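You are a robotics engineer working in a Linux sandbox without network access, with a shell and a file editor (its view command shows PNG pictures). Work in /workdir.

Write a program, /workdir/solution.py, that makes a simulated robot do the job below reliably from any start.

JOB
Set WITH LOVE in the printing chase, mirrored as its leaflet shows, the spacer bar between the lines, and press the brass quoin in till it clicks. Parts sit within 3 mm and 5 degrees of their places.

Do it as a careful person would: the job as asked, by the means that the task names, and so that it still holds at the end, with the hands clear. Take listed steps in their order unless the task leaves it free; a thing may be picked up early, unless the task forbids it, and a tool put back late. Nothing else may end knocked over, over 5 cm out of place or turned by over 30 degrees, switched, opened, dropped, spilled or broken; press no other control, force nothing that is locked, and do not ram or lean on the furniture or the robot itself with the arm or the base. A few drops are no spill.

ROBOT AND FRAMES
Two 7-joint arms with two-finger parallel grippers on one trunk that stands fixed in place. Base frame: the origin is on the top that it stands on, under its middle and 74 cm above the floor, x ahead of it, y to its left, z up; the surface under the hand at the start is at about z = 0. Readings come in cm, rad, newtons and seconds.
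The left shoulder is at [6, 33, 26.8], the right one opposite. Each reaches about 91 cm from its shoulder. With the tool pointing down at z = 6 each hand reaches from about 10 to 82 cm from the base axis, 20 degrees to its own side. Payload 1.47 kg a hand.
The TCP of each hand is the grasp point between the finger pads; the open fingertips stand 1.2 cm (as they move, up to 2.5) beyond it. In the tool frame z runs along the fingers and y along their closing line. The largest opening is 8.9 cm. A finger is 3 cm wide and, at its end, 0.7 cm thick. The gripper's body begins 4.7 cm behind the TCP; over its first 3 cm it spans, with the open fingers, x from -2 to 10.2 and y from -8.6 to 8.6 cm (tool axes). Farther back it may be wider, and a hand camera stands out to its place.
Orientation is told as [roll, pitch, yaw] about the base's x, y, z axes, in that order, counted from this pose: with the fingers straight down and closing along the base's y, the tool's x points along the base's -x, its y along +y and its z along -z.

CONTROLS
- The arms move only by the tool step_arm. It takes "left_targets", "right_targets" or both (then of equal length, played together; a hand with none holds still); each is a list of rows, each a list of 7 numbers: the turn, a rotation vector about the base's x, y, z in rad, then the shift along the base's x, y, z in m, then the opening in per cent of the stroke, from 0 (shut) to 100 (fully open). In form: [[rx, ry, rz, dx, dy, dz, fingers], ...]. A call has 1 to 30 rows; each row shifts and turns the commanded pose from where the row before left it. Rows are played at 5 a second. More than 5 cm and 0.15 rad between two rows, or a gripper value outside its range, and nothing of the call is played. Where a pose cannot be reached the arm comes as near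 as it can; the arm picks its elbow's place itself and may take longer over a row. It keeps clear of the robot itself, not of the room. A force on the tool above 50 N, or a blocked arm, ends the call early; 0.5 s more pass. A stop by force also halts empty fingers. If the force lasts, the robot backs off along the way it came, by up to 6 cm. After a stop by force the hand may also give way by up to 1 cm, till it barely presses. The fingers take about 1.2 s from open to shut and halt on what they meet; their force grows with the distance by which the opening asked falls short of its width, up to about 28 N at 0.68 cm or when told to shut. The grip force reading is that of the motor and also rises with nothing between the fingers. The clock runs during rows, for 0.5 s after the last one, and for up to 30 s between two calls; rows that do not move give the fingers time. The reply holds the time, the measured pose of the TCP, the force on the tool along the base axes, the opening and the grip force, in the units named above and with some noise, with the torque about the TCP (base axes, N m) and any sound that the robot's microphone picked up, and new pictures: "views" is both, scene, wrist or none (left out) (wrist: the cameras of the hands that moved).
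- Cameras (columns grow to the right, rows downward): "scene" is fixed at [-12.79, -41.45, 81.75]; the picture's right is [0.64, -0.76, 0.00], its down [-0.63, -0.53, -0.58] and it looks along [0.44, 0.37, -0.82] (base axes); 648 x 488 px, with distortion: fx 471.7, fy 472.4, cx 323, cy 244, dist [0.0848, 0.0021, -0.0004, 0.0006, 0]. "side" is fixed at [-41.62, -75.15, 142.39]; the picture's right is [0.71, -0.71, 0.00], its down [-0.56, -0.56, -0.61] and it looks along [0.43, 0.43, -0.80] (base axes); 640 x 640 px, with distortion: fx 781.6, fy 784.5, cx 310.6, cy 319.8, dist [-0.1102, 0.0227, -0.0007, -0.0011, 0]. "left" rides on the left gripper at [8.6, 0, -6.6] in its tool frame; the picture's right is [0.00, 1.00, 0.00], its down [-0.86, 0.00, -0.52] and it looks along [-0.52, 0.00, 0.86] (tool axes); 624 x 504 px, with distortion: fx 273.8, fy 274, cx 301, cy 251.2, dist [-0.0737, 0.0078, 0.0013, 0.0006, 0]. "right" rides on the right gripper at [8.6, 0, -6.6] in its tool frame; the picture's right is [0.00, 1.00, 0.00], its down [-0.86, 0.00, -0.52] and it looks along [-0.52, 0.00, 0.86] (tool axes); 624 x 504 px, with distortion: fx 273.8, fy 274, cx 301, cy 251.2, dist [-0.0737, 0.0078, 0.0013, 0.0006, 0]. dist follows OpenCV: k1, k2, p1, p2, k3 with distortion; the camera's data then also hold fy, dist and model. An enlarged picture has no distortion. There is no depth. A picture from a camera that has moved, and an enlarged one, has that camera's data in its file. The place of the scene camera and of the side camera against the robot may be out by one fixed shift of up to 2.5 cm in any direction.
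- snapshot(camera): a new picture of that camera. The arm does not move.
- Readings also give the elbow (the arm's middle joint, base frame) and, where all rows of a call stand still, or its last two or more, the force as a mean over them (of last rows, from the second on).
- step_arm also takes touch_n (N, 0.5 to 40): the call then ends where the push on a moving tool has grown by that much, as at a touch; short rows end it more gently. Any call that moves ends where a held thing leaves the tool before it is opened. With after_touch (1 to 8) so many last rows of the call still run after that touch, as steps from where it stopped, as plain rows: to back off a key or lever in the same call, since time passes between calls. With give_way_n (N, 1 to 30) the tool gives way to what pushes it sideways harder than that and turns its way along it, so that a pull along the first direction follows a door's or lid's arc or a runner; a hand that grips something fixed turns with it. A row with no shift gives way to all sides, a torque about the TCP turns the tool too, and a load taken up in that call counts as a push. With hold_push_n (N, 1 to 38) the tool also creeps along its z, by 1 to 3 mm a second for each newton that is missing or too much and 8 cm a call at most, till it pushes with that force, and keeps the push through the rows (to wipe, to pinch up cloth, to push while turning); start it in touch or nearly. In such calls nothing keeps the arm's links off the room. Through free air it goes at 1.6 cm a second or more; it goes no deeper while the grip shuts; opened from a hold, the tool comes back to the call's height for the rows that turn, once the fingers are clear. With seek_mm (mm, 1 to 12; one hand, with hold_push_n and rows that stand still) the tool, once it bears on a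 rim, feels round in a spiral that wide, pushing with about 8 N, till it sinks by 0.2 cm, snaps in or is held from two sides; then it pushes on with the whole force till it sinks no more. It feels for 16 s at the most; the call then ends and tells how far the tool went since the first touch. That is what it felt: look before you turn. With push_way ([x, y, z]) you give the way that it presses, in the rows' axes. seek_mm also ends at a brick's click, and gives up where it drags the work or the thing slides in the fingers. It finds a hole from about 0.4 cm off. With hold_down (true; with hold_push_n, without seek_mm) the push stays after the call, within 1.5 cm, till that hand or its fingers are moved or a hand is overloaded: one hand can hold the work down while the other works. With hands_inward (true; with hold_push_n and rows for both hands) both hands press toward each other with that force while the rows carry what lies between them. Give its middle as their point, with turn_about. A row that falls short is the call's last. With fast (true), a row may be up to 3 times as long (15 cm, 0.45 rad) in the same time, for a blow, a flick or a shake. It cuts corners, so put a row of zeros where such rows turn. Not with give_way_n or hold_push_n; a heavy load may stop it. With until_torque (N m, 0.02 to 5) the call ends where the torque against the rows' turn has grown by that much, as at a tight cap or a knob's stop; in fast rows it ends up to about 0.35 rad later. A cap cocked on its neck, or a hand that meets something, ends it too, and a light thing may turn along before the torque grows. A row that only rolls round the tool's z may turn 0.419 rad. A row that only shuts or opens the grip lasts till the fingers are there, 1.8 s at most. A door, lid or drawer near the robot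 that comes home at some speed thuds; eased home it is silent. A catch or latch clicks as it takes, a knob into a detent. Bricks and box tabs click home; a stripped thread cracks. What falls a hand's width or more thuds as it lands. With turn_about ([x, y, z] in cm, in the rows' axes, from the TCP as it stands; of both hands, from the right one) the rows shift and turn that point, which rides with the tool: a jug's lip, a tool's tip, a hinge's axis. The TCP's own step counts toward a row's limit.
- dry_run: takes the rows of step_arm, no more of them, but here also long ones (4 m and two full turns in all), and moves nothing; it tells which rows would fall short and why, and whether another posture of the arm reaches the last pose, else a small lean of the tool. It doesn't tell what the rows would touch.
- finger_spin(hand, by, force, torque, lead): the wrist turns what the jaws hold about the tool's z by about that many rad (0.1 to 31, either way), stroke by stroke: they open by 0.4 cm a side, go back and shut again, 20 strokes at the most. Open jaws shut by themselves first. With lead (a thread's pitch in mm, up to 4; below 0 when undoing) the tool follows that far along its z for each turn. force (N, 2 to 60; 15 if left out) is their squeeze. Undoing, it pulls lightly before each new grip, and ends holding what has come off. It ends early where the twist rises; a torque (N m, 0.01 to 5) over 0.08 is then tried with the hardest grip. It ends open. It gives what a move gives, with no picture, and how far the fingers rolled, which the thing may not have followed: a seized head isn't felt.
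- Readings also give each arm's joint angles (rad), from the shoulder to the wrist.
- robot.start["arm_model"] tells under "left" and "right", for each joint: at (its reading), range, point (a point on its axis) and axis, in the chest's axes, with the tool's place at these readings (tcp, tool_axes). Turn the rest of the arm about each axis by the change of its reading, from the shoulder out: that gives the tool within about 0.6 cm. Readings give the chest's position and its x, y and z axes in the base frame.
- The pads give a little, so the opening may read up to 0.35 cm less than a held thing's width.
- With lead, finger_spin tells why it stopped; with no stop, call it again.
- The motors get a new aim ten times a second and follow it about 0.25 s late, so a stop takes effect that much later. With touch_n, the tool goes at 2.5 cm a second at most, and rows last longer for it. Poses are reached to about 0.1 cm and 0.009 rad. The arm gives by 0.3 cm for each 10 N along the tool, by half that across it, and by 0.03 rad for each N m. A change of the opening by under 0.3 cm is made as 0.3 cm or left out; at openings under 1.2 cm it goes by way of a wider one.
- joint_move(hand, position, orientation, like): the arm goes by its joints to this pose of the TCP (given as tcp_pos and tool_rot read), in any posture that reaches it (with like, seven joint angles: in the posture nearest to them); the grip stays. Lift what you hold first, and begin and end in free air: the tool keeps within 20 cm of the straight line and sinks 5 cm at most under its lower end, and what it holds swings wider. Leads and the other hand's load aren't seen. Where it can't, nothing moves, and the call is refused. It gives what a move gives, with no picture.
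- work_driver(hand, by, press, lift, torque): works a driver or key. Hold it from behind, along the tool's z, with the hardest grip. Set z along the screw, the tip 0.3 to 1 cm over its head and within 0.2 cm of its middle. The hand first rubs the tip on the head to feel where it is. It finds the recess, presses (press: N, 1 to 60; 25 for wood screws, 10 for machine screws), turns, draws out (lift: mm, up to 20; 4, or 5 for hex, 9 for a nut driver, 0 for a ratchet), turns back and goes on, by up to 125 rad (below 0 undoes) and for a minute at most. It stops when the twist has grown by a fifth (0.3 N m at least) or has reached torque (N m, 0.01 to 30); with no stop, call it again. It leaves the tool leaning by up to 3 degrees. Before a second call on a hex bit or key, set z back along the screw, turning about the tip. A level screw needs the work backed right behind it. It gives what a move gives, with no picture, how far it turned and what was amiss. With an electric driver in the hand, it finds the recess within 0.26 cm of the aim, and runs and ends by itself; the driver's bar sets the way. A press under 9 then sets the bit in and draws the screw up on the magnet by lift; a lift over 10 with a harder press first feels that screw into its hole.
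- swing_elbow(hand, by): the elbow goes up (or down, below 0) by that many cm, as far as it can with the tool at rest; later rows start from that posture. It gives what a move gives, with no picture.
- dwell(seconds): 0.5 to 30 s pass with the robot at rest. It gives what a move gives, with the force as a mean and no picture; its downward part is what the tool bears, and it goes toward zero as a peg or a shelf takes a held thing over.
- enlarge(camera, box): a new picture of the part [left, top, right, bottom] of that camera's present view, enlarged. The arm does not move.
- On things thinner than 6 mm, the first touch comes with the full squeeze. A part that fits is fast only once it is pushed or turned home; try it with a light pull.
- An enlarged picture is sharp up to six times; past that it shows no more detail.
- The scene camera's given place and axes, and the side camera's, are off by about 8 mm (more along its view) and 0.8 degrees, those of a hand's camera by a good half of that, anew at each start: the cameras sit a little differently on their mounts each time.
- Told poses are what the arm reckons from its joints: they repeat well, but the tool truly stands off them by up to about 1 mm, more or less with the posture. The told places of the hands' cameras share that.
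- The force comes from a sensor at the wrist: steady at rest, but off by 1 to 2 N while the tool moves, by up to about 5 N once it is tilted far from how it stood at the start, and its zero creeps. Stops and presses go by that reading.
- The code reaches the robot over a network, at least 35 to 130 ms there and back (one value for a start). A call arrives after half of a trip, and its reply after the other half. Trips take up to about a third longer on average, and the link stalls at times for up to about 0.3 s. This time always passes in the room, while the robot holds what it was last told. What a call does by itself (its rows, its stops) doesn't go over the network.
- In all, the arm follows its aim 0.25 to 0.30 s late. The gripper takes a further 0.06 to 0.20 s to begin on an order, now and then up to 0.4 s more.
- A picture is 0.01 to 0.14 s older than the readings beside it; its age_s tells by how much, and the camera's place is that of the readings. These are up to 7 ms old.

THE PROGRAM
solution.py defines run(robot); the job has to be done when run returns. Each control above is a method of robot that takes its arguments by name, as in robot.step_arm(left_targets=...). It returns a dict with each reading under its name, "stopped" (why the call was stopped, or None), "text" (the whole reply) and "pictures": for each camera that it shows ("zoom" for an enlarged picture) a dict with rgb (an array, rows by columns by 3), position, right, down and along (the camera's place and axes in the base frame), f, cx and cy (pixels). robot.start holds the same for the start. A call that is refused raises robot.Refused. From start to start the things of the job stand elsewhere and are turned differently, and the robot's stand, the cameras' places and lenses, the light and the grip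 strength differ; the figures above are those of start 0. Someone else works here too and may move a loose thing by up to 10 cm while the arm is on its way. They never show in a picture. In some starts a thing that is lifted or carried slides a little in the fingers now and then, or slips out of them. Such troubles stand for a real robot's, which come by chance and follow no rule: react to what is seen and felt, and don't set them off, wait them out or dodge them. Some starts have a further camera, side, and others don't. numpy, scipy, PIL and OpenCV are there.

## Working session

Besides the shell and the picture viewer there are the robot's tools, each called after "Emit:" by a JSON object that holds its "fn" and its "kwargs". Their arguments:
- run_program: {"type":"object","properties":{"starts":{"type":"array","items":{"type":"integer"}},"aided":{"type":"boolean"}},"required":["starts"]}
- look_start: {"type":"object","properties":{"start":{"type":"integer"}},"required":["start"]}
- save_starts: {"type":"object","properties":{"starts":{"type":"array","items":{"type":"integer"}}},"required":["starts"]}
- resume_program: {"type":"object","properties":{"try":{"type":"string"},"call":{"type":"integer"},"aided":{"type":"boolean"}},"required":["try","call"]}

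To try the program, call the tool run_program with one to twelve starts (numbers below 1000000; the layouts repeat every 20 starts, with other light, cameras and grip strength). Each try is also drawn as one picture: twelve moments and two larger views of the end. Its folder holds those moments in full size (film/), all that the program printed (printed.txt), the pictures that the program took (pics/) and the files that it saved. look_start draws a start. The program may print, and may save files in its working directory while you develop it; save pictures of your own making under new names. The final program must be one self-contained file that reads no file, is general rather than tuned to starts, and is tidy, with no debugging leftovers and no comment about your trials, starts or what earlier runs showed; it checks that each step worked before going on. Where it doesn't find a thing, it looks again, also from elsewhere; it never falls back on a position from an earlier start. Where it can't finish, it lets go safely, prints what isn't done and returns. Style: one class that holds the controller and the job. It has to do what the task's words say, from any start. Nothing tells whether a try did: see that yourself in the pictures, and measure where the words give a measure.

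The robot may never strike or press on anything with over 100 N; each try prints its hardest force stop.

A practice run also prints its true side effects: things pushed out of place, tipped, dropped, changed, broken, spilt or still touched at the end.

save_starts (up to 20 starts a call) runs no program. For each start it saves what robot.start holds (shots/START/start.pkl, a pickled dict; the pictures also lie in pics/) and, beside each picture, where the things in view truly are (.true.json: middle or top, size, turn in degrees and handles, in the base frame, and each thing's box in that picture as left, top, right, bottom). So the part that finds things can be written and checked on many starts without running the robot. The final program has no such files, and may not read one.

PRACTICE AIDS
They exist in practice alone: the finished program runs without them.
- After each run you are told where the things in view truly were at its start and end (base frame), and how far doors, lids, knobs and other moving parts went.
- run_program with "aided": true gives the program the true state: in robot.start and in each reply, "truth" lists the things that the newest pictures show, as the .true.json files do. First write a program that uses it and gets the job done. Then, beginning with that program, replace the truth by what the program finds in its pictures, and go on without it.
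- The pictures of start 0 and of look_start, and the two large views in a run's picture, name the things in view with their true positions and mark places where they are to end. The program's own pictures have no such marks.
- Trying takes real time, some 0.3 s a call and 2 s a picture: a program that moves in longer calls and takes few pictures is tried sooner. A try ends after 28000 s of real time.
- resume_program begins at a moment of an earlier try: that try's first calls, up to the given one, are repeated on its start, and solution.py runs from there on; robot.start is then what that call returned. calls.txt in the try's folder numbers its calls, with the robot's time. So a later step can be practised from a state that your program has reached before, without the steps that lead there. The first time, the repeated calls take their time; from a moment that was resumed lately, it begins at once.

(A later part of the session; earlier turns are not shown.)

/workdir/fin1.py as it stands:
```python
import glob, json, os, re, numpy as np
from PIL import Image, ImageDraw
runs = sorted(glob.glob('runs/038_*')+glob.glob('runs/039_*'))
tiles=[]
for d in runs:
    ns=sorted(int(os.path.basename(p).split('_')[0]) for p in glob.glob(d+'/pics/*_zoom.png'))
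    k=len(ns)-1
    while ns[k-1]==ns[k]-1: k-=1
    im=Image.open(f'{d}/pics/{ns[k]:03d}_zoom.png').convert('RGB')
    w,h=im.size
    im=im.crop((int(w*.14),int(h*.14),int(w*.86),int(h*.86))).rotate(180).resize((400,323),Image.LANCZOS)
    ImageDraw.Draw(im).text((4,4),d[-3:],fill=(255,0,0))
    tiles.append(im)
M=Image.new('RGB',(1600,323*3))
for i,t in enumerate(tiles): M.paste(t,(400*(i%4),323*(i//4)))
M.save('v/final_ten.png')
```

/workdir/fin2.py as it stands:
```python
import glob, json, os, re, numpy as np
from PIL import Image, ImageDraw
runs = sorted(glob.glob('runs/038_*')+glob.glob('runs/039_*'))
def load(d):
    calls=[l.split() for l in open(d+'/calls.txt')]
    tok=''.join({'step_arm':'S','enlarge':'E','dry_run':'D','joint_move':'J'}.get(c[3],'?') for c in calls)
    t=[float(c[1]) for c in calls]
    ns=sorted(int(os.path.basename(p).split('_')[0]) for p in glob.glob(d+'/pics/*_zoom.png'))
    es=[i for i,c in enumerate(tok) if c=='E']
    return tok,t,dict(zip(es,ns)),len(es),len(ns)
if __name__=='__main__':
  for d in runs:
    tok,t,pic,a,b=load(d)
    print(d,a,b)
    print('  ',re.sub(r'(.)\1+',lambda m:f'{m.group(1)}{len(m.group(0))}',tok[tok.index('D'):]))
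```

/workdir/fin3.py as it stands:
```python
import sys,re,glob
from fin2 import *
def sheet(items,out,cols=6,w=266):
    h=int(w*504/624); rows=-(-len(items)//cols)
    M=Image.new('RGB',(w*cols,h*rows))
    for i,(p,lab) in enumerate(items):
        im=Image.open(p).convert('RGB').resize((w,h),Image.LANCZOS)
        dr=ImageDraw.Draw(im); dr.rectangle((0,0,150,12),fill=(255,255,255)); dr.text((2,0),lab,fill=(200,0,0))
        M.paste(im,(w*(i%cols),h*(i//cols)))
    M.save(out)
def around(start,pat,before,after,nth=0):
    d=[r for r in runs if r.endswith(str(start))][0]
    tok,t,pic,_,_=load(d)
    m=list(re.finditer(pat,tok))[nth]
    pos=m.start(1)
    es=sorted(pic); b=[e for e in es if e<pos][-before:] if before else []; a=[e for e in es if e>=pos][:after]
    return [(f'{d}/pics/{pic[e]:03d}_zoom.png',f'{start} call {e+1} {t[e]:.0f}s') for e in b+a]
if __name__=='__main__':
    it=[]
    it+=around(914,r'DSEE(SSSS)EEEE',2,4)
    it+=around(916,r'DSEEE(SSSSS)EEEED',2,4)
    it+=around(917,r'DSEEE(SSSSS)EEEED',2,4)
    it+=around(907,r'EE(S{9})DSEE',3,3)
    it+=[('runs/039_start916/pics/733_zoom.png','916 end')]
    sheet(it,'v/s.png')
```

Emit:
{"fn": "run_program", "kwargs": {"starts": [930,931,933,935,938,939]}}

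```text
start 930: the program ran to its end; ended at 581 s after 496 calls; force stops 0; side effects: none; picture: runs/041_start930/film.png
truly, at the start (base frame, cm): wooden w letter middle [42.8, 39.4, 1.2], turned -167.0 degrees; wooden i letter middle [43.4, -5.4, 1.8], turned 99.0 degrees; wooden t letter middle [20.3, -11.2, 1.8], turned -170.0 degrees; wooden h letter middle [30.7, 17.0, 1.8], turned -137.0 degrees; wooden l letter middle [23.1, -28.9, 1.8], turned -136.0 degrees; wooden o letter middle [22.5, 20.6, 1.8], turned -175.0 degrees; wooden v letter middle [29.4, -29.1, 1.8], turned -117.0 degrees; wooden e letter middle [41.4, 4.6, 1.8], turned -133.0 degrees; brown spacer bar middle [40.0, -19.0, 1.3], turned -90.0 degrees; brass spring quoin middle [40.0, 25.0, 1.6], turned 0.0 degrees; greeting leaflet middle [58.3, -3.2, 13.3], turned -87.0 degrees; type project board middle [32.0, 3.0, 0.3], turned -90.0 degrees; iron printing chase middle [30.0, 3.0, 1.5], turned -90.0 degrees; wooden u letter middle [25.0, -19.3, 1.8], turned -88.0 degrees; wooden y letter middle [25.0, 32.1, 1.8], turned -89.0 degrees
truly, at the end (base frame, cm): wooden w letter middle [32.5, -1.2, 2.5], turned -90.0 degrees; wooden i letter middle [32.5, 1.5, 2.5], turned 90.0 degrees; wooden t letter middle [32.5, 3.5, 2.5], turned -90.0 degrees; wooden h letter middle [32.5, 6.2, 2.5], turned 90.0 degrees; wooden l letter middle [27.6, -2.1, 2.5], turned -90.0 degrees; wooden o letter middle [27.6, 0.6, 2.5], turned -90.0 degrees; wooden v letter middle [27.6, 3.6, 2.5], turned -90.0 degrees; wooden e letter middle [27.6, 6.3, 2.5], turned -90.0 degrees; brown spacer bar middle [30.1, 2.2, 2.0], turned -90.0 degrees; brass spring quoin middle [30.0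, 8.4, 2.3], turned -90.0 degrees; tea towel middle [39.5, -68.6, 1.6], its own corners [[37.0, -61.3, 0.1], [26.7, -70.9, 0.1], [51.2, -73.9, 0.4], [44.3, -57.0, 0.2]], 28% lying open; wooden y letter middle [25.0, 32.1, 1.8], turned -89.0 degrees; sealed card blank case middle [59.0, 76.0, 4.7], turned -93.0 degrees; wooden u letter middle [25.0, -19.3, 1.8], turned -88.0 degrees
WITH LOVE is set and the quoin is locked.

start 931: the program ran to its end; ended at 733 s after 592 calls; force stops 0; side effects: none; picture: runs/041_start931/film.png
truly, at the start (base frame, cm): wooden w letter middle [29.3, 29.5, 1.8], turned 38.0 degrees; wooden i letter middle [40.4, 14.9, 1.8], turned -20.0 degrees; wooden t letter middle [31.9, -2.4, 1.8], turned -64.0 degrees; wooden h letter middle [21.5, 35.3, 1.8], turned -110.0 degrees; wooden l letter middle [28.8, -14.4, 1.8], turned 143.0 degrees; wooden o letter middle [18.7, 21.3, 1.5], turned -166.0 degrees; wooden v letter middle [33.1, -20.4, 1.7], turned -55.0 degrees; wooden e letter middle [44.8, 26.2, 1.6], turned -173.0 degrees; brown spacer bar middle [40.0, -9.0, 1.3], turned -90.0 degrees; brass spring quoin middle [40.0, 35.0, 1.6], turned 0.0 degrees; iron printing chase middle [30.0, 13.0, 1.5], turned -90.0 degrees; type project board middle [32.0, 13.0, 0.3], turned -90.0 degrees; greeting leaflet middle [58.6, 4.6, 13.3], turned -90.0 degrees; wooden u letter middle [25.0, -9.3, 1.8], turned -88.0 degrees; wooden y letter middle [25.0, 42.1, 1.8], turned -89.0 degrees
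truly, at the end (base frame, cm): wooden w letter middle [32.5, 8.8, 2.5], turned -90.0 degrees; wooden i letter middle [32.5, 11.5, 2.5], turned -90.0 degrees; wooden t letter middle [32.5, 13.5, 2.5], turned -90.0 degrees; wooden h letter middle [32.5, 16.2, 2.5], turned -90.0 degrees; wooden l letter middle [27.6, 8.0, 2.5], turned -90.0 degrees; wooden o letter middle [27.6, 10.6, 2.5], turned 90.0 degrees; wooden v letter middle [27.6, 13.6, 2.5], turned -90.0 degrees; wooden e letter middle [27.7, 16.4, 2.5], turned -90.0 degrees; brown spacer bar middle [30.1, 12.2, 2.0], turned -90.0 degrees; brass spring quoin middle [30.0, 18.4, 2.3], turned -90.0 degrees; tea towel middle [39.5, -58.6, 1.6], its own corners [[37.0, -51.3, 0.1], [26.7, -60.9, 0.1], [51.2, -63.9, 0.4], [44.3, -47.0, 0.2]], 28% lying open; wooden y letter middle [25.0, 42.1, 1.8], turned -89.0 degrees; sealed card blank case middle [59.0, 86.0, 4.7], turned -93.0 degrees
WITH LOVE is set and the quoin is locked.

start 933: the program ran to its end; ended at 651 s after 538 calls; force stops 0; side effects: none; picture: runs/041_start933/film.png
truly, at the start (base frame, cm): wooden w letter middle [41.2, 33.8, 1.8], turned -32.0 degrees; wooden i letter middle [40.8, 14.5, 1.8], turned 135.0 degrees; wooden t letter middle [34.2, -23.2, 1.8], turned 70.0 degrees; wooden h letter middle [33.3, 29.5, 1.8], turned -147.0 degrees; wooden l letter middle [18.5, -24.2, 1.5], turned 35.0 degrees; wooden o letter middle [16.8, 4.8, 1.2], turned 177.0 degrees; wooden v letter middle [29.7, -34.5, 1.2], turned -63.0 degrees; wooden e letter middle [40.9, -7.6, 1.8], turned -117.0 degrees; brown spacer bar middle [40.0, -19.0, 1.3], turned -90.0 degrees; brass spring quoin middle [40.0, 25.0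, 1.6], turned 0.0 degrees; greeting leaflet middle [57.9, 8.4, 13.3], turned -88.0 degrees; type project board middle [32.0, 3.0, 0.3], turned -90.0 degrees; iron printing chase middle [30.0, 3.0, 1.5], turned -90.0 degrees; wooden u letter middle [25.0, -19.3, 1.8], turned -88.0 degrees
truly, at the end (base frame, cm): wooden w letter middle [32.5, -1.2, 2.5], turned -90.0 degrees; wooden i letter middle [32.5, 1.5, 2.5], turned 90.0 degrees; wooden t letter middle [32.5, 3.5, 2.5], turned -90.0 degrees; wooden h letter middle [32.5, 6.2, 2.5], turned 90.0 degrees; wooden l letter middle [27.6, -2.0, 2.5], turned -90.0 degrees; wooden o letter middle [27.6, 0.6, 2.5], turned 90.0 degrees; wooden v letter middle [27.6, 3.6, 2.5], turned -90.0 degrees; wooden e letter middle [27.7, 6.4, 2.5], turned -90.0 degrees; brown spacer bar middle [30.1, 2.2, 2.0], turned -90.0 degrees; brass spring quoin middle [30.0, 8.4, 2.3], turned -90.0 degrees; tea towel middle [39.5, -68.6, 1.6], its own corners [[37.0, -61.3, 0.1], [26.7, -70.9, 0.1], [51.2, -73.9, 0.4], [44.3, -57.0, 0.2]], 28% lying open; wooden y letter middle [25.0, 32.1, 1.8], turned -89.0 degrees; sealed card blank case middle [59.0, 76.0, 4.7], turned -93.0 degrees; wooden u letter middle [25.0, -19.3, 1.8], turned -88.0 degrees
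WITH LOVE is set and the quoin is locked.

start 935: the program ran to its end; ended at 806 s after 665 calls; force stops 0; side effects: none; picture: runs/041_start935/film.png
truly, at the start (base frame, cm): wooden w letter middle [35.3, 37.0, 1.6], turned 137.0 degrees; wooden i letter middle [41.0, 0.8, 1.8], turned -59.0 degrees; wooden t letter middle [29.9, -29.1, 1.8], turned 37.0 degrees; wooden h letter middle [30.5, 27.6, 1.8], turned -112.0 degrees; wooden l letter middle [6.1, -21.6, 1.2], turned 125.0 degrees; wooden o letter middle [22.6, 18.9, 1.8], turned 179.0 degrees; wooden v letter middle [19.4, -4.3, 1.6], turned -74.0 degrees; wooden e letter middle [41.2, 11.3, 1.8], turned 23.0 degrees; brown spacer bar middle [41.3, -20.0, 1.3], turned -148.0 degrees; brass spring quoin middle [40.0, 25.0, 1.6], turned 0.0 degrees; greeting leaflet middle [59.5, 9.8, 13.3], turned -96.0 degrees; type project board middle [32.0, 3.0, 0.3], turned -90.0 degrees; iron printing chase middle [30.0, 3.0, 1.5], turned -90.0 degrees; wooden u letter middle [25.0, -19.3, 1.8], turned -88.0 degrees; wooden y letter middle [25.0, 32.1, 1.8], turned -89.0 degrees
truly, at the end (base frame, cm): wooden w letter middle [32.5, -1.2, 2.5], turned -90.0 degrees; wooden i letter middle [32.5, 1.5, 2.5], turned -90.0 degrees; wooden t letter middle [32.5, 3.5, 2.5], turned -90.0 degrees; wooden h letter middle [32.5, 6.2, 2.5], turned 90.0 degrees; wooden l letter middle [27.7, -2.0, 2.5], turned -90.0 degrees; wooden o letter middle [27.7, 0.6, 2.5], turned -90.0 degrees; wooden v letter middle [27.6, 3.6, 2.5], turned -90.0 degrees; wooden e letter middle [27.7, 6.4, 2.5], turned -90.0 degrees; brown spacer bar middle [30.1, 2.2, 2.0], turned -90.0 degrees; brass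 spring quoin middle [30.0, 8.4, 2.3], turned 89.0 degrees; tea towel middle [39.5, -68.6, 1.6], its own corners [[37.0, -61.3, 0.1], [26.7, -70.9, 0.1], [51.2, -73.9, 0.4], [44.3, -57.0, 0.2]], 28% lying open; wooden y letter middle [25.0, 32.1, 1.8], turned -89.0 degrees; sealed card blank case middle [59.0, 76.0, 4.7], turned -93.0 degrees; wooden u letter middle [25.0, -19.3, 1.8], turned -88.0 degrees
WITH LOVE is set and the quoin is locked.

start 938: the program ran to its end; ended at 656 s after 557 calls; force stops 0; side effects: none; picture: runs/041_start938/film.png
truly, at the start (base frame, cm): wooden w letter middle [26.0, 34.8, 1.8], turned -165.0 degrees; wooden i letter middle [30.5, -18.8, 1.8], turned 87.0 degrees; wooden t letter middle [13.9, -11.2, 1.5], turned -167.0 degrees; wooden h letter middle [37.9, 33.1, 1.8], turned -26.0 degrees; wooden l letter middle [18.0, -27.9, 1.8], turned -2.0 degrees; wooden o letter middle [14.0, 17.3, 1.5], turned -10.0 degrees; wooden v letter middle [27.9, -24.2, 1.8], turned 7.0 degrees; wooden e letter middle [33.1, 16.7, 1.8], turned -12.0 degrees; brown spacer bar middle [35.0, -19.0, 1.3], turned -90.0 degrees; brass spring quoin middle [35.0, 25.0, 1.6], turned 0.0 degrees; greeting leaflet middle [51.9, -6.6, 13.3], turned -88.0 degrees; type project board middle [27.0, 3.0, 0.3], turned -90.0 degrees; iron printing chase middle [25.0, 3.0, 1.5], turned -90.0 degrees; wooden u letter middle [20.0, -19.3, 1.8], turned -88.0 degrees; wooden y letter middle [20.0, 32.1, 1.8], turned -89.0 degrees
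truly, at the end (base frame, cm): wooden w letter middle [27.5, -1.2, 2.5], turned -90.0 degrees; wooden i letter middle [27.5, 1.5, 2.5], turned 90.0 degrees; wooden t letter middle [27.5, 3.5, 2.5], turned -90.0 degrees; wooden h letter middle [27.5, 6.2, 2.5], turned -90.0 degrees; wooden l letter middle [22.6, -2.0, 2.5], turned -90.0 degrees; wooden o letter middle [22.6, 0.6, 2.5], turned 90.0 degrees; wooden v letter middle [22.6, 3.6, 2.5], turned -90.0 degrees; wooden e letter middle [22.6, 6.4, 2.5], turned -90.0 degrees; brown spacer bar middle [25.0, 2.2, 2.0], turned -90.0 degrees; brass spring quoin middle [25.0, 8.4, 2.3], turned -90.0 degrees; tea towel middle [34.5, -68.6, 1.6], its own corners [[32.0, -61.3, 0.1], [21.7, -70.9, 0.1], [46.2, -73.9, 0.4], [39.3, -57.1, 0.2]], 28% lying open; sealed card blank case middle [54.0, 76.0, 4.7], turned -93.0 degrees; wooden y letter middle [20.0, 32.1, 1.8], turned -89.0 degrees; wooden u letter middle [20.0, -19.3, 1.8], turned -88.0 degrees
WITH LOVE is set and the quoin is locked.

start 939: the program ran to its end; ended at 670 s after 595 calls; force stops 0; side effects: none; picture: runs/041_start939/film.png
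truly, at the start (base frame, cm): wooden w letter middle [30.4, 18.0, 1.8], turned 75.0 degrees; wooden i letter middle [43.7, -23.7, 1.8], turned 161.0 degrees; wooden t letter middle [28.5, -38.9, 1.2], turned -62.0 degrees; wooden h letter middle [19.1, -9.7, 1.6], turned 15.0 degrees; wooden l letter middle [13.6, -25.4, 1.2], turned 21.0 degrees; wooden o letter middle [18.9, 9.3, 1.6], turned 54.0 degrees; wooden v letter middle [44.8, -32.2, 1.6], turned -58.0 degrees; wooden e letter middle [43.4, 4.2, 1.8], turned 25.0 degrees; brown spacer bar middle [38.4, -25.9, 1.3], turned -107.0 degrees; brass spring quoin middle [40.0, 20.0, 1.6], turned 0.0 degrees; greeting leaflet middle [60.9, 5.7, 13.3], turned -92.0 degrees; type project board middle [32.0, -2.0, 0.3], turned -90.0 degrees; iron printing chase middle [30.0, -2.0, 1.5], turned -90.0 degrees; tea towel middle [39.5, -73.6, 1.6], its own corners [[37.0, -66.3, 0.1], [26.7, -75.9, 0.1], [51.2, -78.9, 0.4], [44.3, -62.0, 0.2]], 28% lying open; wooden u letter middle [25.0, -24.3, 1.8], turned -88.0 degrees
truly, at the end (base frame, cm): wooden w letter middle [32.5, -6.2, 2.5], turned -90.0 degrees; wooden i letter middle [32.5, -3.5, 2.5], turned -90.0 degrees; wooden t letter middle [32.5, -1.5, 2.5], turned -90.0 degrees; wooden h letter middle [32.5, 1.2, 2.5], turned 90.0 degrees; wooden l letter middle [27.6, -7.0, 2.5], turned -90.0 degrees; wooden o letter middle [27.6, -4.4, 2.5], turned 90.0 degrees; wooden v letter middle [27.6, -1.4, 2.5], turned -90.0 degrees; wooden e letter middle [27.6, 1.4, 2.5], turned -90.0 degrees; brown spacer bar middle [30.1, -2.8, 2.0], turned -90.0 degrees; brass spring quoin middle [30.0, 3.4, 2.3], turned 90.0 degrees; tea towel middle [39.5, -73.6, 1.6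], its own corners [[37.0, -66.3, 0.1], [26.7, -75.9, 0.1], [51.2, -78.9, 0.4], [44.3, -62.0, 0.2]], 28% lying open; sealed card blank case middle [59.0, 71.0, 4.7], turned -93.0 degrees; wooden y letter middle [25.0, 27.1, 1.8], turned -89.0 degrees; wooden u letter middle [25.0, -24.3, 1.8], turned -88.0 degrees
WITH LOVE is set and the quoin is locked.
```

```bash
cd /workdir && sed -i "s#runs/038_\*#runs/040_*#; s#runs/039_\*#runs/041_*#" fin1.py fin2.py && sed -i 's/while ns\[k-1\]==ns\[k\]-1: k-=1/while ns[k-1]>=ns[k]-2: k-=1/' fin1.py && python fin1.py && python fin2.py && cmp solution.py v/solution_final27.py && cmp solution.py runs/041_start939/solution.py && echo same-file; grep -nEi "truth|open\(|pickle|debug|trial|aided|import " solution.py
```

```text
runs/040_start921 182 182
   DSEDSEDSE6DSE8S3ESESESESESESEDSE6DSE6S2D3SE3S5EDSE2S11E3S2D3SE2S5EDSE2S11E4D3SE2S5EDSE2S10E4S2D3SE2S5EDSE2S11E4S2JD3SE2S5EDSE2S10E3DS10DSE8D3SE2S5EDSE2S14E3S2D11SE2S5E3D4S2JD17SE2S5EDSES6E2D3SE3S5EDSE2S16E5S2JD3SE2S5EDS2E2S14E5S2JD3SE3S5EDSE2S15E4D3SE2S5EDSE2S11E5SDSE13DS5DSE13S2
runs/040_start923 202 202
   DSEDSEDSE7DSE5S3ESESESESESESEDSE8DSE6S2D3SE2S5EDSDSE6D3SE3S5EDSE2S13E3S2D3SE2S5EDSE2S12E4D3SE2S5EDSE2S12E4S2D5SE2S5EDSE2DSES6E2D3SE3S5EDSE2S10E4S2JD3SE2S5EDSE2S11E3DS7DSE8D2S2JD14SE2S5EDSES6E2D3SE2S5EDSE2S16E3S2JD3SE2S5EDSE2S14E5S2JD3SE2S5EDSE2S15E5S2D3SE2S5EDSE2DSES6E2D3SE3S5EDSE2S13E4D3SE2S5EDSE2S11E5SDSE13DS5DSE13S2
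runs/040_start924 227 227
   DSEDSEDSE7DSE6S3ESESESESESESEDSE6DSE6S2D3SE2S5EDSE2S13E3D3SE3S5EDS2E2S13E4S2JD3SE3S5EDSDSE4DSEDS2ED3S2E2S5EDSES6E2DSE5DSED3SE3S5EDSES6E2D3SE3S5EDSE2S13E4S2JD3SE2S5EDSE2S12E4S2D3SE2S5EDSE2S9E4DS9DSE8D2S2D86SE2S5EDSES6E2D3SE2S5EDSE2S12E3D4S2D17SE2S5EDSES4E3D3SE2S5EDSE2S13E5S2JD3SE2S5EDSE2S13E5S2JD3SE2S5EDSE2S13E4DSED3SE2S5EDSDSE3DS2EDS2ED3SE2S5EDSES6E2D3SE2S5EDSE2S12E5SDSE13DS7DSE13S2
runs/040_start926 181 181
   DSEDSEDSE8DSE7S3ESESESESESESEDSE7DSE7S2D3SE3S5EDSE2S10E3S2JD3SE2S5EDSE2S9E4D3SE3S5EDSE2S11E4S2JD3SE2S5EDSE2S13E4S2D3SE2S5EDSE2S11E3DS10DSE8D2S2D6S2E2S5EDS2E2S15E3D4S2JD16SE2S5EDSES6E2D3SE3S5EDSE2S15E5S2JD3SE3S5EDSE2S14E5S2JD3SE2S5EDSE2S16E4D3SE2S5EDSE2S10E5SDSE13DS7DSE13S2
runs/040_start928 186 186
   DSEDSEDSE6DSE6S3ESESESESESESES2DSE8S2DSE7S2D3SE2S5EDSE2S11E3S2JD3SE2S5EDSE2S13E4D3SE3S5EDSE2S12E4S2D3SE2S5EDSE2S12E4S2D3SE2S5EDSE2S12E3DS8DSE8D4SE3S5EDS2E2S13E3S2JD7SE2S5EDSE2S14E5D3SE2S5E3D3SE2S5EDSE2S15E5S2JD3SE2S5EDSES6E2D3SE3S5EDSE2S14E4D3SE2S5EDSE2DSEDSE2S12E5SDSE13DS7DSE13S2J
runs/040_start932 194 194
   DSEDSEDSE7DSE6S3ESESESESESESEDSE7DSE7S2D3SE2S5EDS2E2S11E3S2D3SE2S5EDSE2S11E4D3SE2S5EDSE2S13E4S2D7SE3S5EDSE2S11E4D3SE2S5EDSE2S13E3DS9DSE8D2S2JD13SE2S5EDSES6E2D3S2E2S5EDSE2S12E3S2JD7SE2S5E3S2D18SE2S5EDSES6E2D3SE3S5EDSE2S15E5S2JD3SE2S5EDS2E2S12E5D3SE2S5EDSES6E2D3S2E2S5EDSE2S15E4S2JD3SE2S5EDSE2S10E5SDSE13DS6DSE13S2
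runs/041_start930 172 172
   DSEDSEDSE7DSE6S3ESESESESESESEDSE8DSE6S2D3SE2S5EDSE2S13E3S2JD3SE2S5EDSE2S11E4D3SE2S5EDSE2S11E4S2D3SE2S5EDSE2S13E4S2D3SE2S5EDSE2S10E3DS7DSE8D2S2D5SE3S5EDSE2S12E3D4SE2S5EDSE2S15E5S2D3SE2S5EDSE2S13E5S2JD3SE2S5EDSE2S13E4D3SE2S5EDSE2S9DSE2S11E5SDSE13DS7DSE13S2
runs/041_start931 203 203
   DSEDSEDSE8DSE7S3ESESESESESESES2DSE8S2DSE6S2D3SE2S5EDSE2S12E3D3SE2S5EDSE2S12E4S2D3SE2S5EDSE2S12E4S2D7S2E3S5EDSE2S11E4D3SE2S5EDSE2S11E3DS9DSE8D3SE4S5EDSE2S14E3S2JD17SE2S5EDSES6E3DSE7DSED3SE3S5EDS2ES6E2D3S2E2S5EDSE2S13E5S2D3SE2S5EDSE2S14E5S2JD3SE2S5EDSES6E2D3SE3S5EDSE2S13E4D3SE2S5EDSE2S11E5SDSE13DS5DSE13S2J
runs/041_start933 178 178
   DSEDSEDSE6DSE6S3ESESESESESESEDSE7DSE7S2D3SE2S5EDSE2S12E3D3SE2S5EDSE2S13E4S2D3SE3S5EDS2E2S11E4S2JD3SE2S5EDSE2S13E4S2D3SE2S5EDSE2S10E3DS9DSE8D2S2D19SE2S5EDSES6E2D3S2E3S5EDSE2S14E3S2D3SE2S5EDSE2S14E5S2D3SE2S5EDSE2S14E5D3SE2S5EDSE2S14E4S2JD3SE2S5EDSE2S9DSE2S9E5SDSE13DS5DSE13S2
runs/041_start935 199 199
   DSEDSEDSE7DSE6S3ESESESESESESEDSE7DSE5S2D3SE2S5EDS2E2S13E3D3SE2S5EDSE2S12E4S2D3SE2S5EDSE2S13E4S2JD3SE3S5EDSE2S10E4S2D3SE2S5EDSE2S12E3DS10DSE8D2S2D83S2E2S5EDS2ES5E3DSE8DSED3SE3S5EDS2ES6E2D3S2E2S5EDSE2S16E3D4SE2S5EDSE2S12E5S2JD3SE2S5EDSE2S15E5S2JD3SE2S5EDSE2S16E4D3SE2S5EDSE2DSES6E2D3SE2S5EDSE2S12E5SDSE13DS7DSE13S2J
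runs/041_start938 186 186
   DSEDSEDSE6DSE7S2JSESESESESESESEDSE7DSE7S2D3SE3S5EDS2E2S11E3S3JD3SE4S5EDSE2S12E4D3SE2S5EDSE2S11E4S2JD3SE2S5EDSE2S13E4S2D3SE2S5EDSE2S9E3DS10DSE8D2S2D11SE2S5EDSES6E2D3S2E2S5EDSE2S14E3S2D12SE2S5EDSES6E2D3SE4S5EDSE2S12E5S2D3SE2S5EDSE2S14E5S2JD3SE2S5EDSE2S16E4D3SE2S5EDSE2S10E5SDSE13DS7DSE13S2
runs/041_start939 186 186
   DSEDSEDSE6DSE5S3ESESESESESESEDSE8DSE8S2D3SE2S5EDSE2S10E3S2JD3SE3S5EDSE2S13E4D3SE2S5EDSE2S12E4D3SE2S5EDSE2S11E4D3SE2S5EDSE2S12E3DS8DSE8D2S2JD59SE2S5EDSES6E2D3S2E2S5EDSE2S12E3S2JD3SE2S5EDSE2S12E5S2D3SE2S5EDSE2S14E5S2D3SE2S5EDSE2S13E4D3SE2S5EDSE2DSES6E2D3SE2S5EDSE2S10DSE2S8E5SDSE13DS5DSE13S2
same-file
7:from collections import Counter
8:from itertools import chain, combinations, islice, product
9:from types import SimpleNamespace as Record
11:import cv2
12:import numpy as np
13:from scipy.ndimage import gaussian_filter1d
14:from scipy.optimize import least_squares
15:from scipy.spatial.transform import Rotation
```

View /workdir/v/final_ten.png

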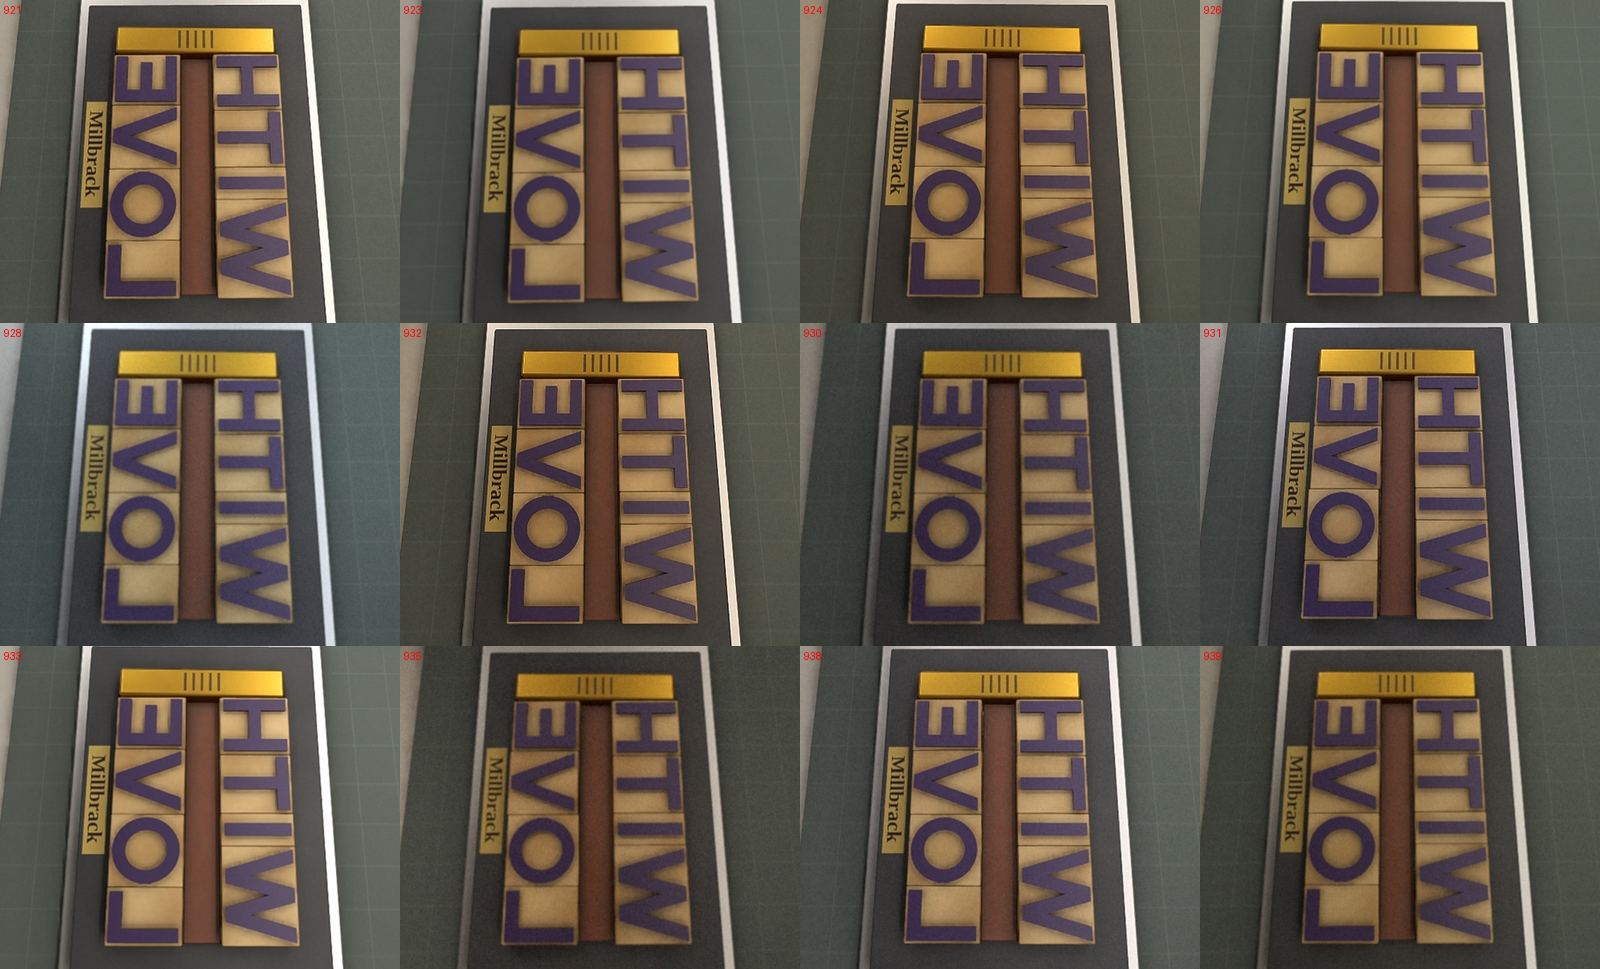

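```bash
cd /workdir && cat > fin9.py <<'EOF'
from fin3 import *
it=[]
it+=around(923,r'SSSSSE(DSDSE+)',2,4)
it+=around(924,r'SSSSSE(DSDSE+)',2,4,0)
it+=around(924,r'SSSSSE(DSDSE+)',2,4,1)
it+=around(921,r'ESSSSS(EEED)',2,4)
it+=around(928,r'ESSSSS(EEED)',2,4)
it+=around(932,r'ESSSSS(EEES)',2,4)
sheet(it,'v/s.png')
it=[]
it+=around(923,r'EDSEE(DSES{6})',3,3,0)
it+=around(923,r'EDSEE(DSES{6})',3,3,1)
it+=around(935,r'EDSEE(DSES{6})',3,3,0)
it+=around(939,r'EDSEE(DSES{6})',3,3,0)
it+=around(924,r'EDSE(SSSSEEED)',3,3,0)
it+=around(935,r'EDSSE(SSSSSEEED)',3,3,0)
sheet(it,'v/s2.png')
EOF
python fin9.py
```

```text
(no output)
```

View /workdir/v/s.png

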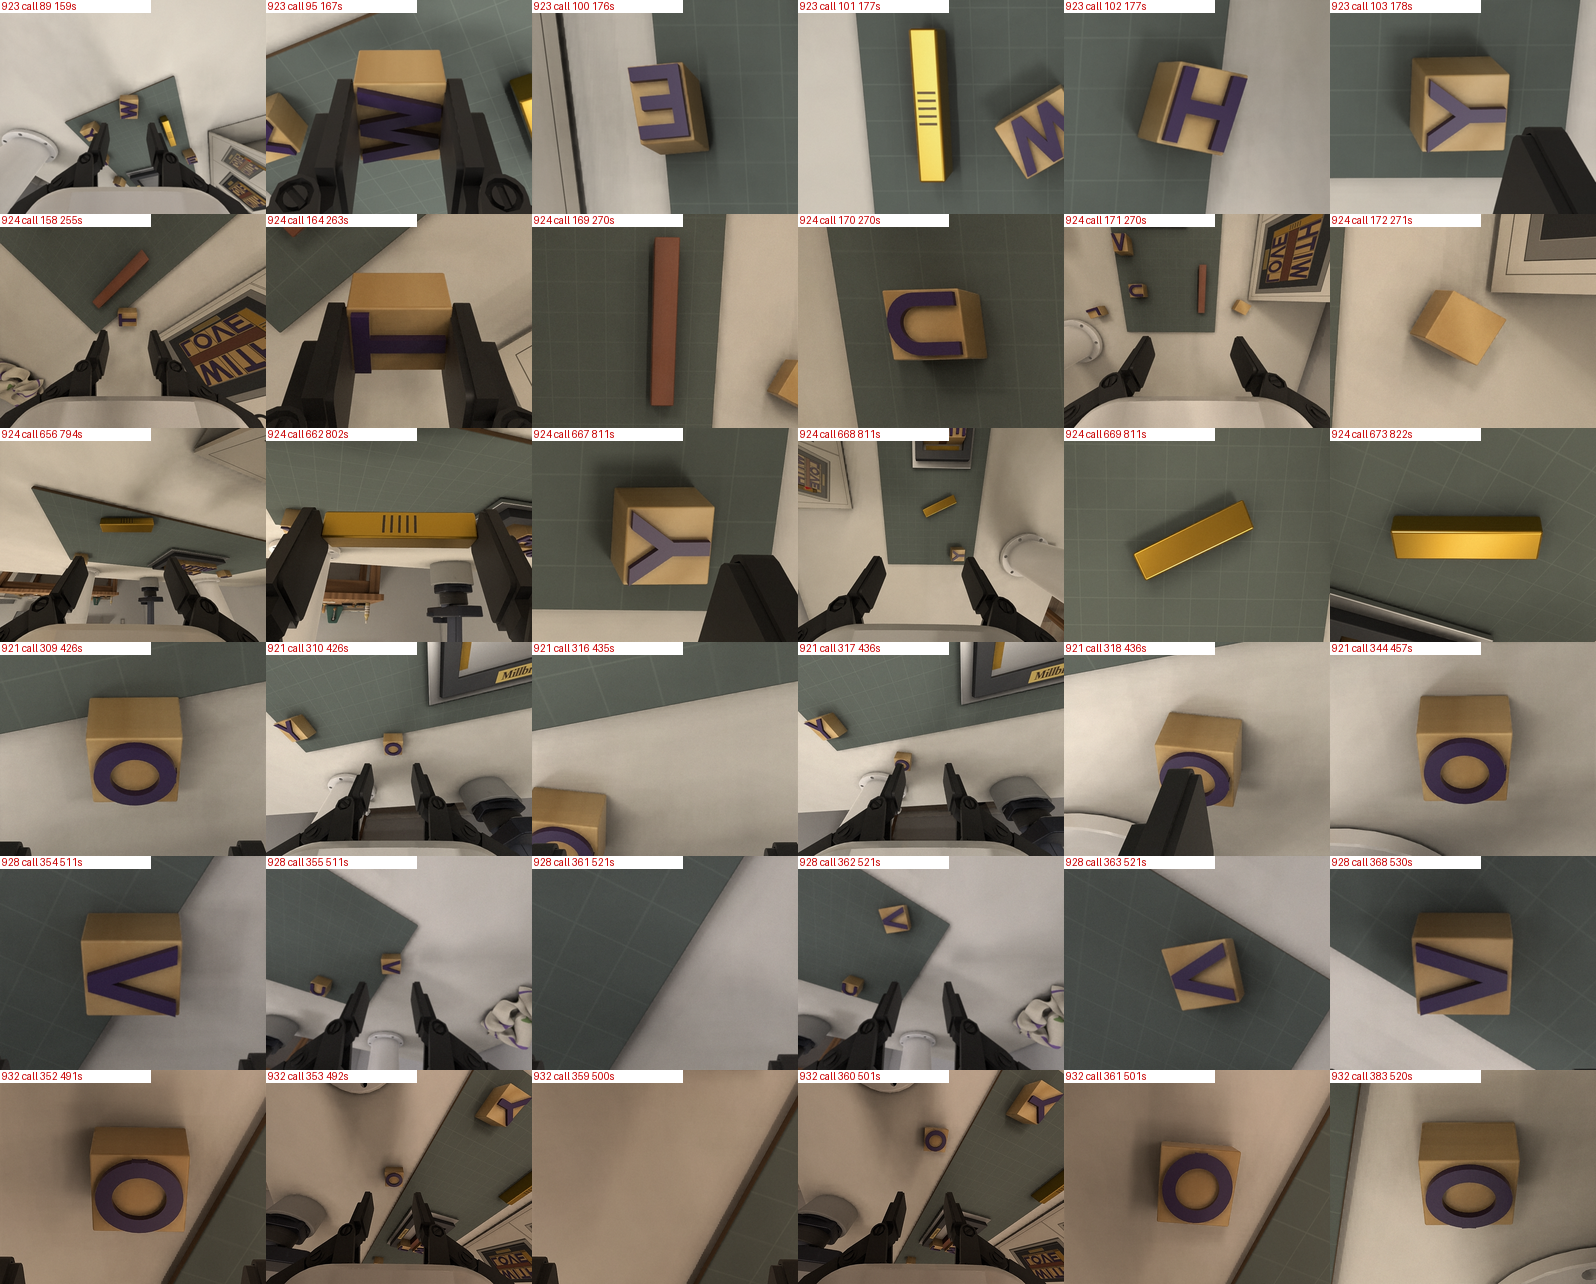

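View /workdir/v/s2.png

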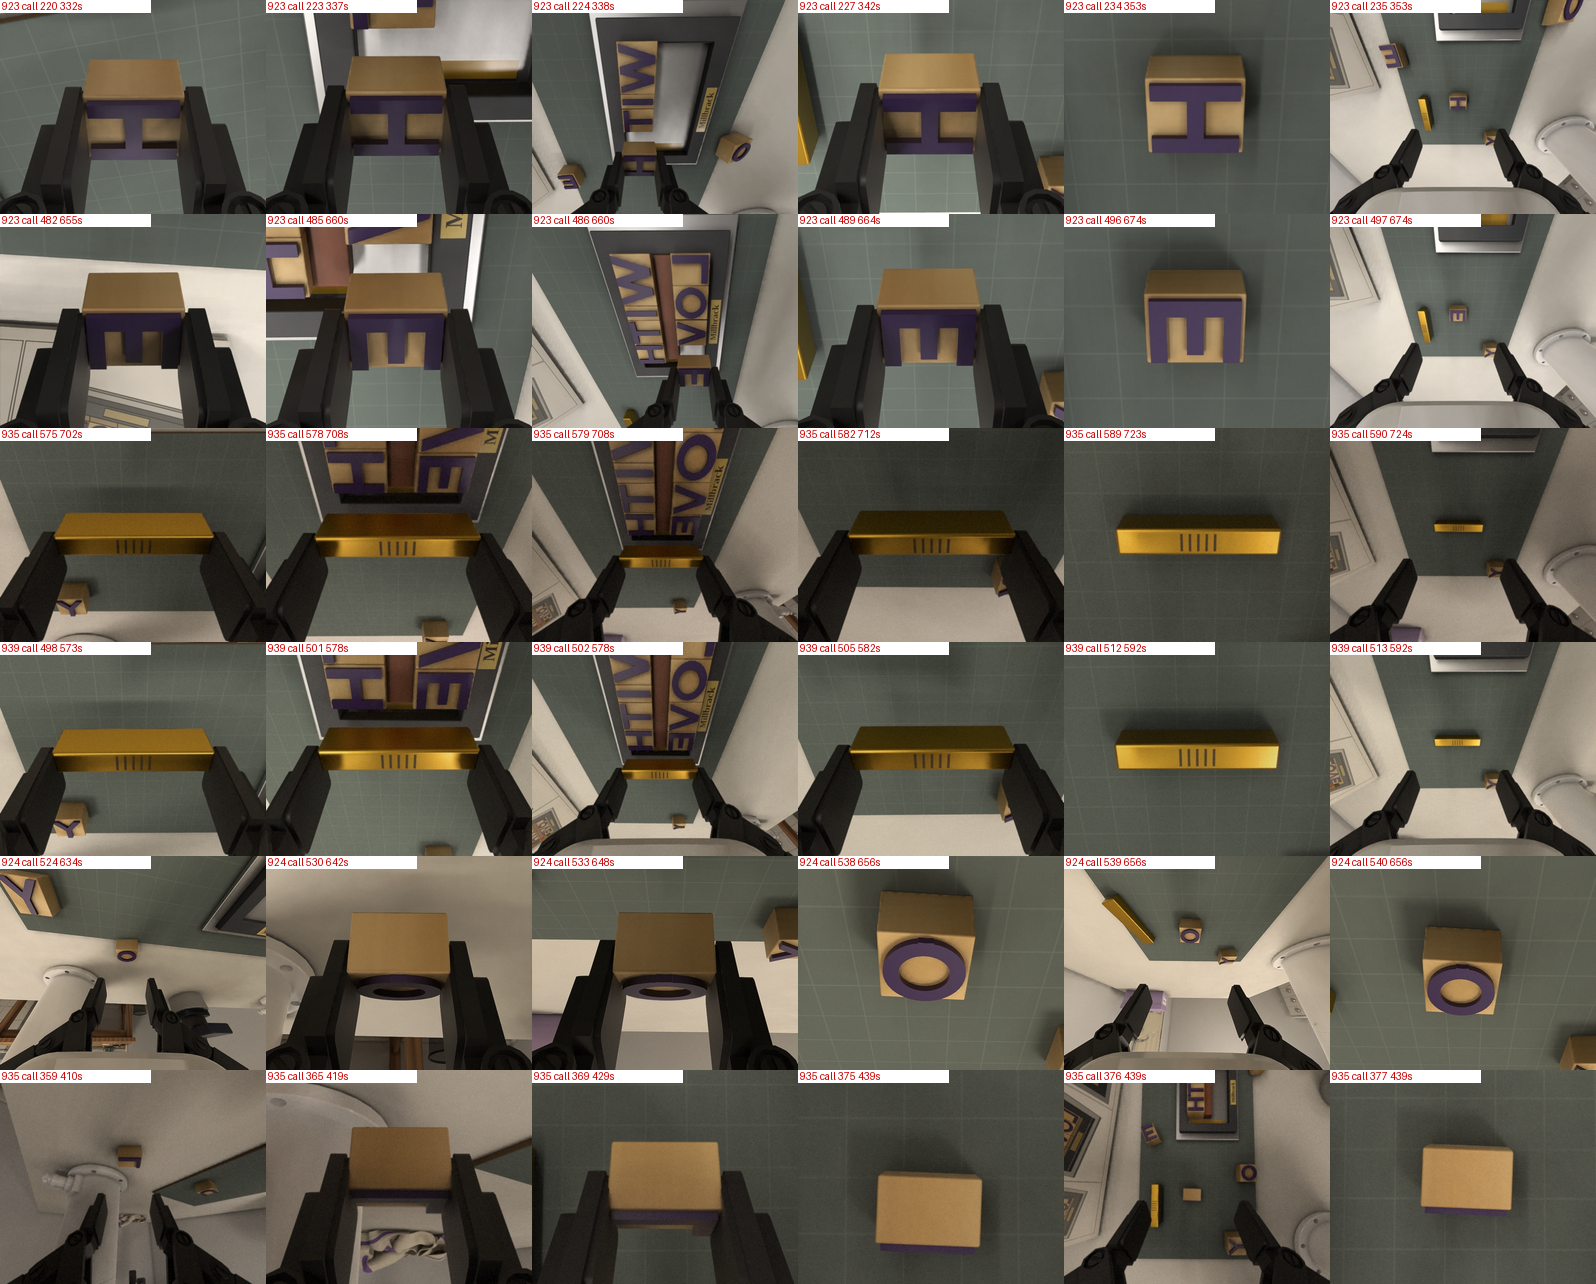

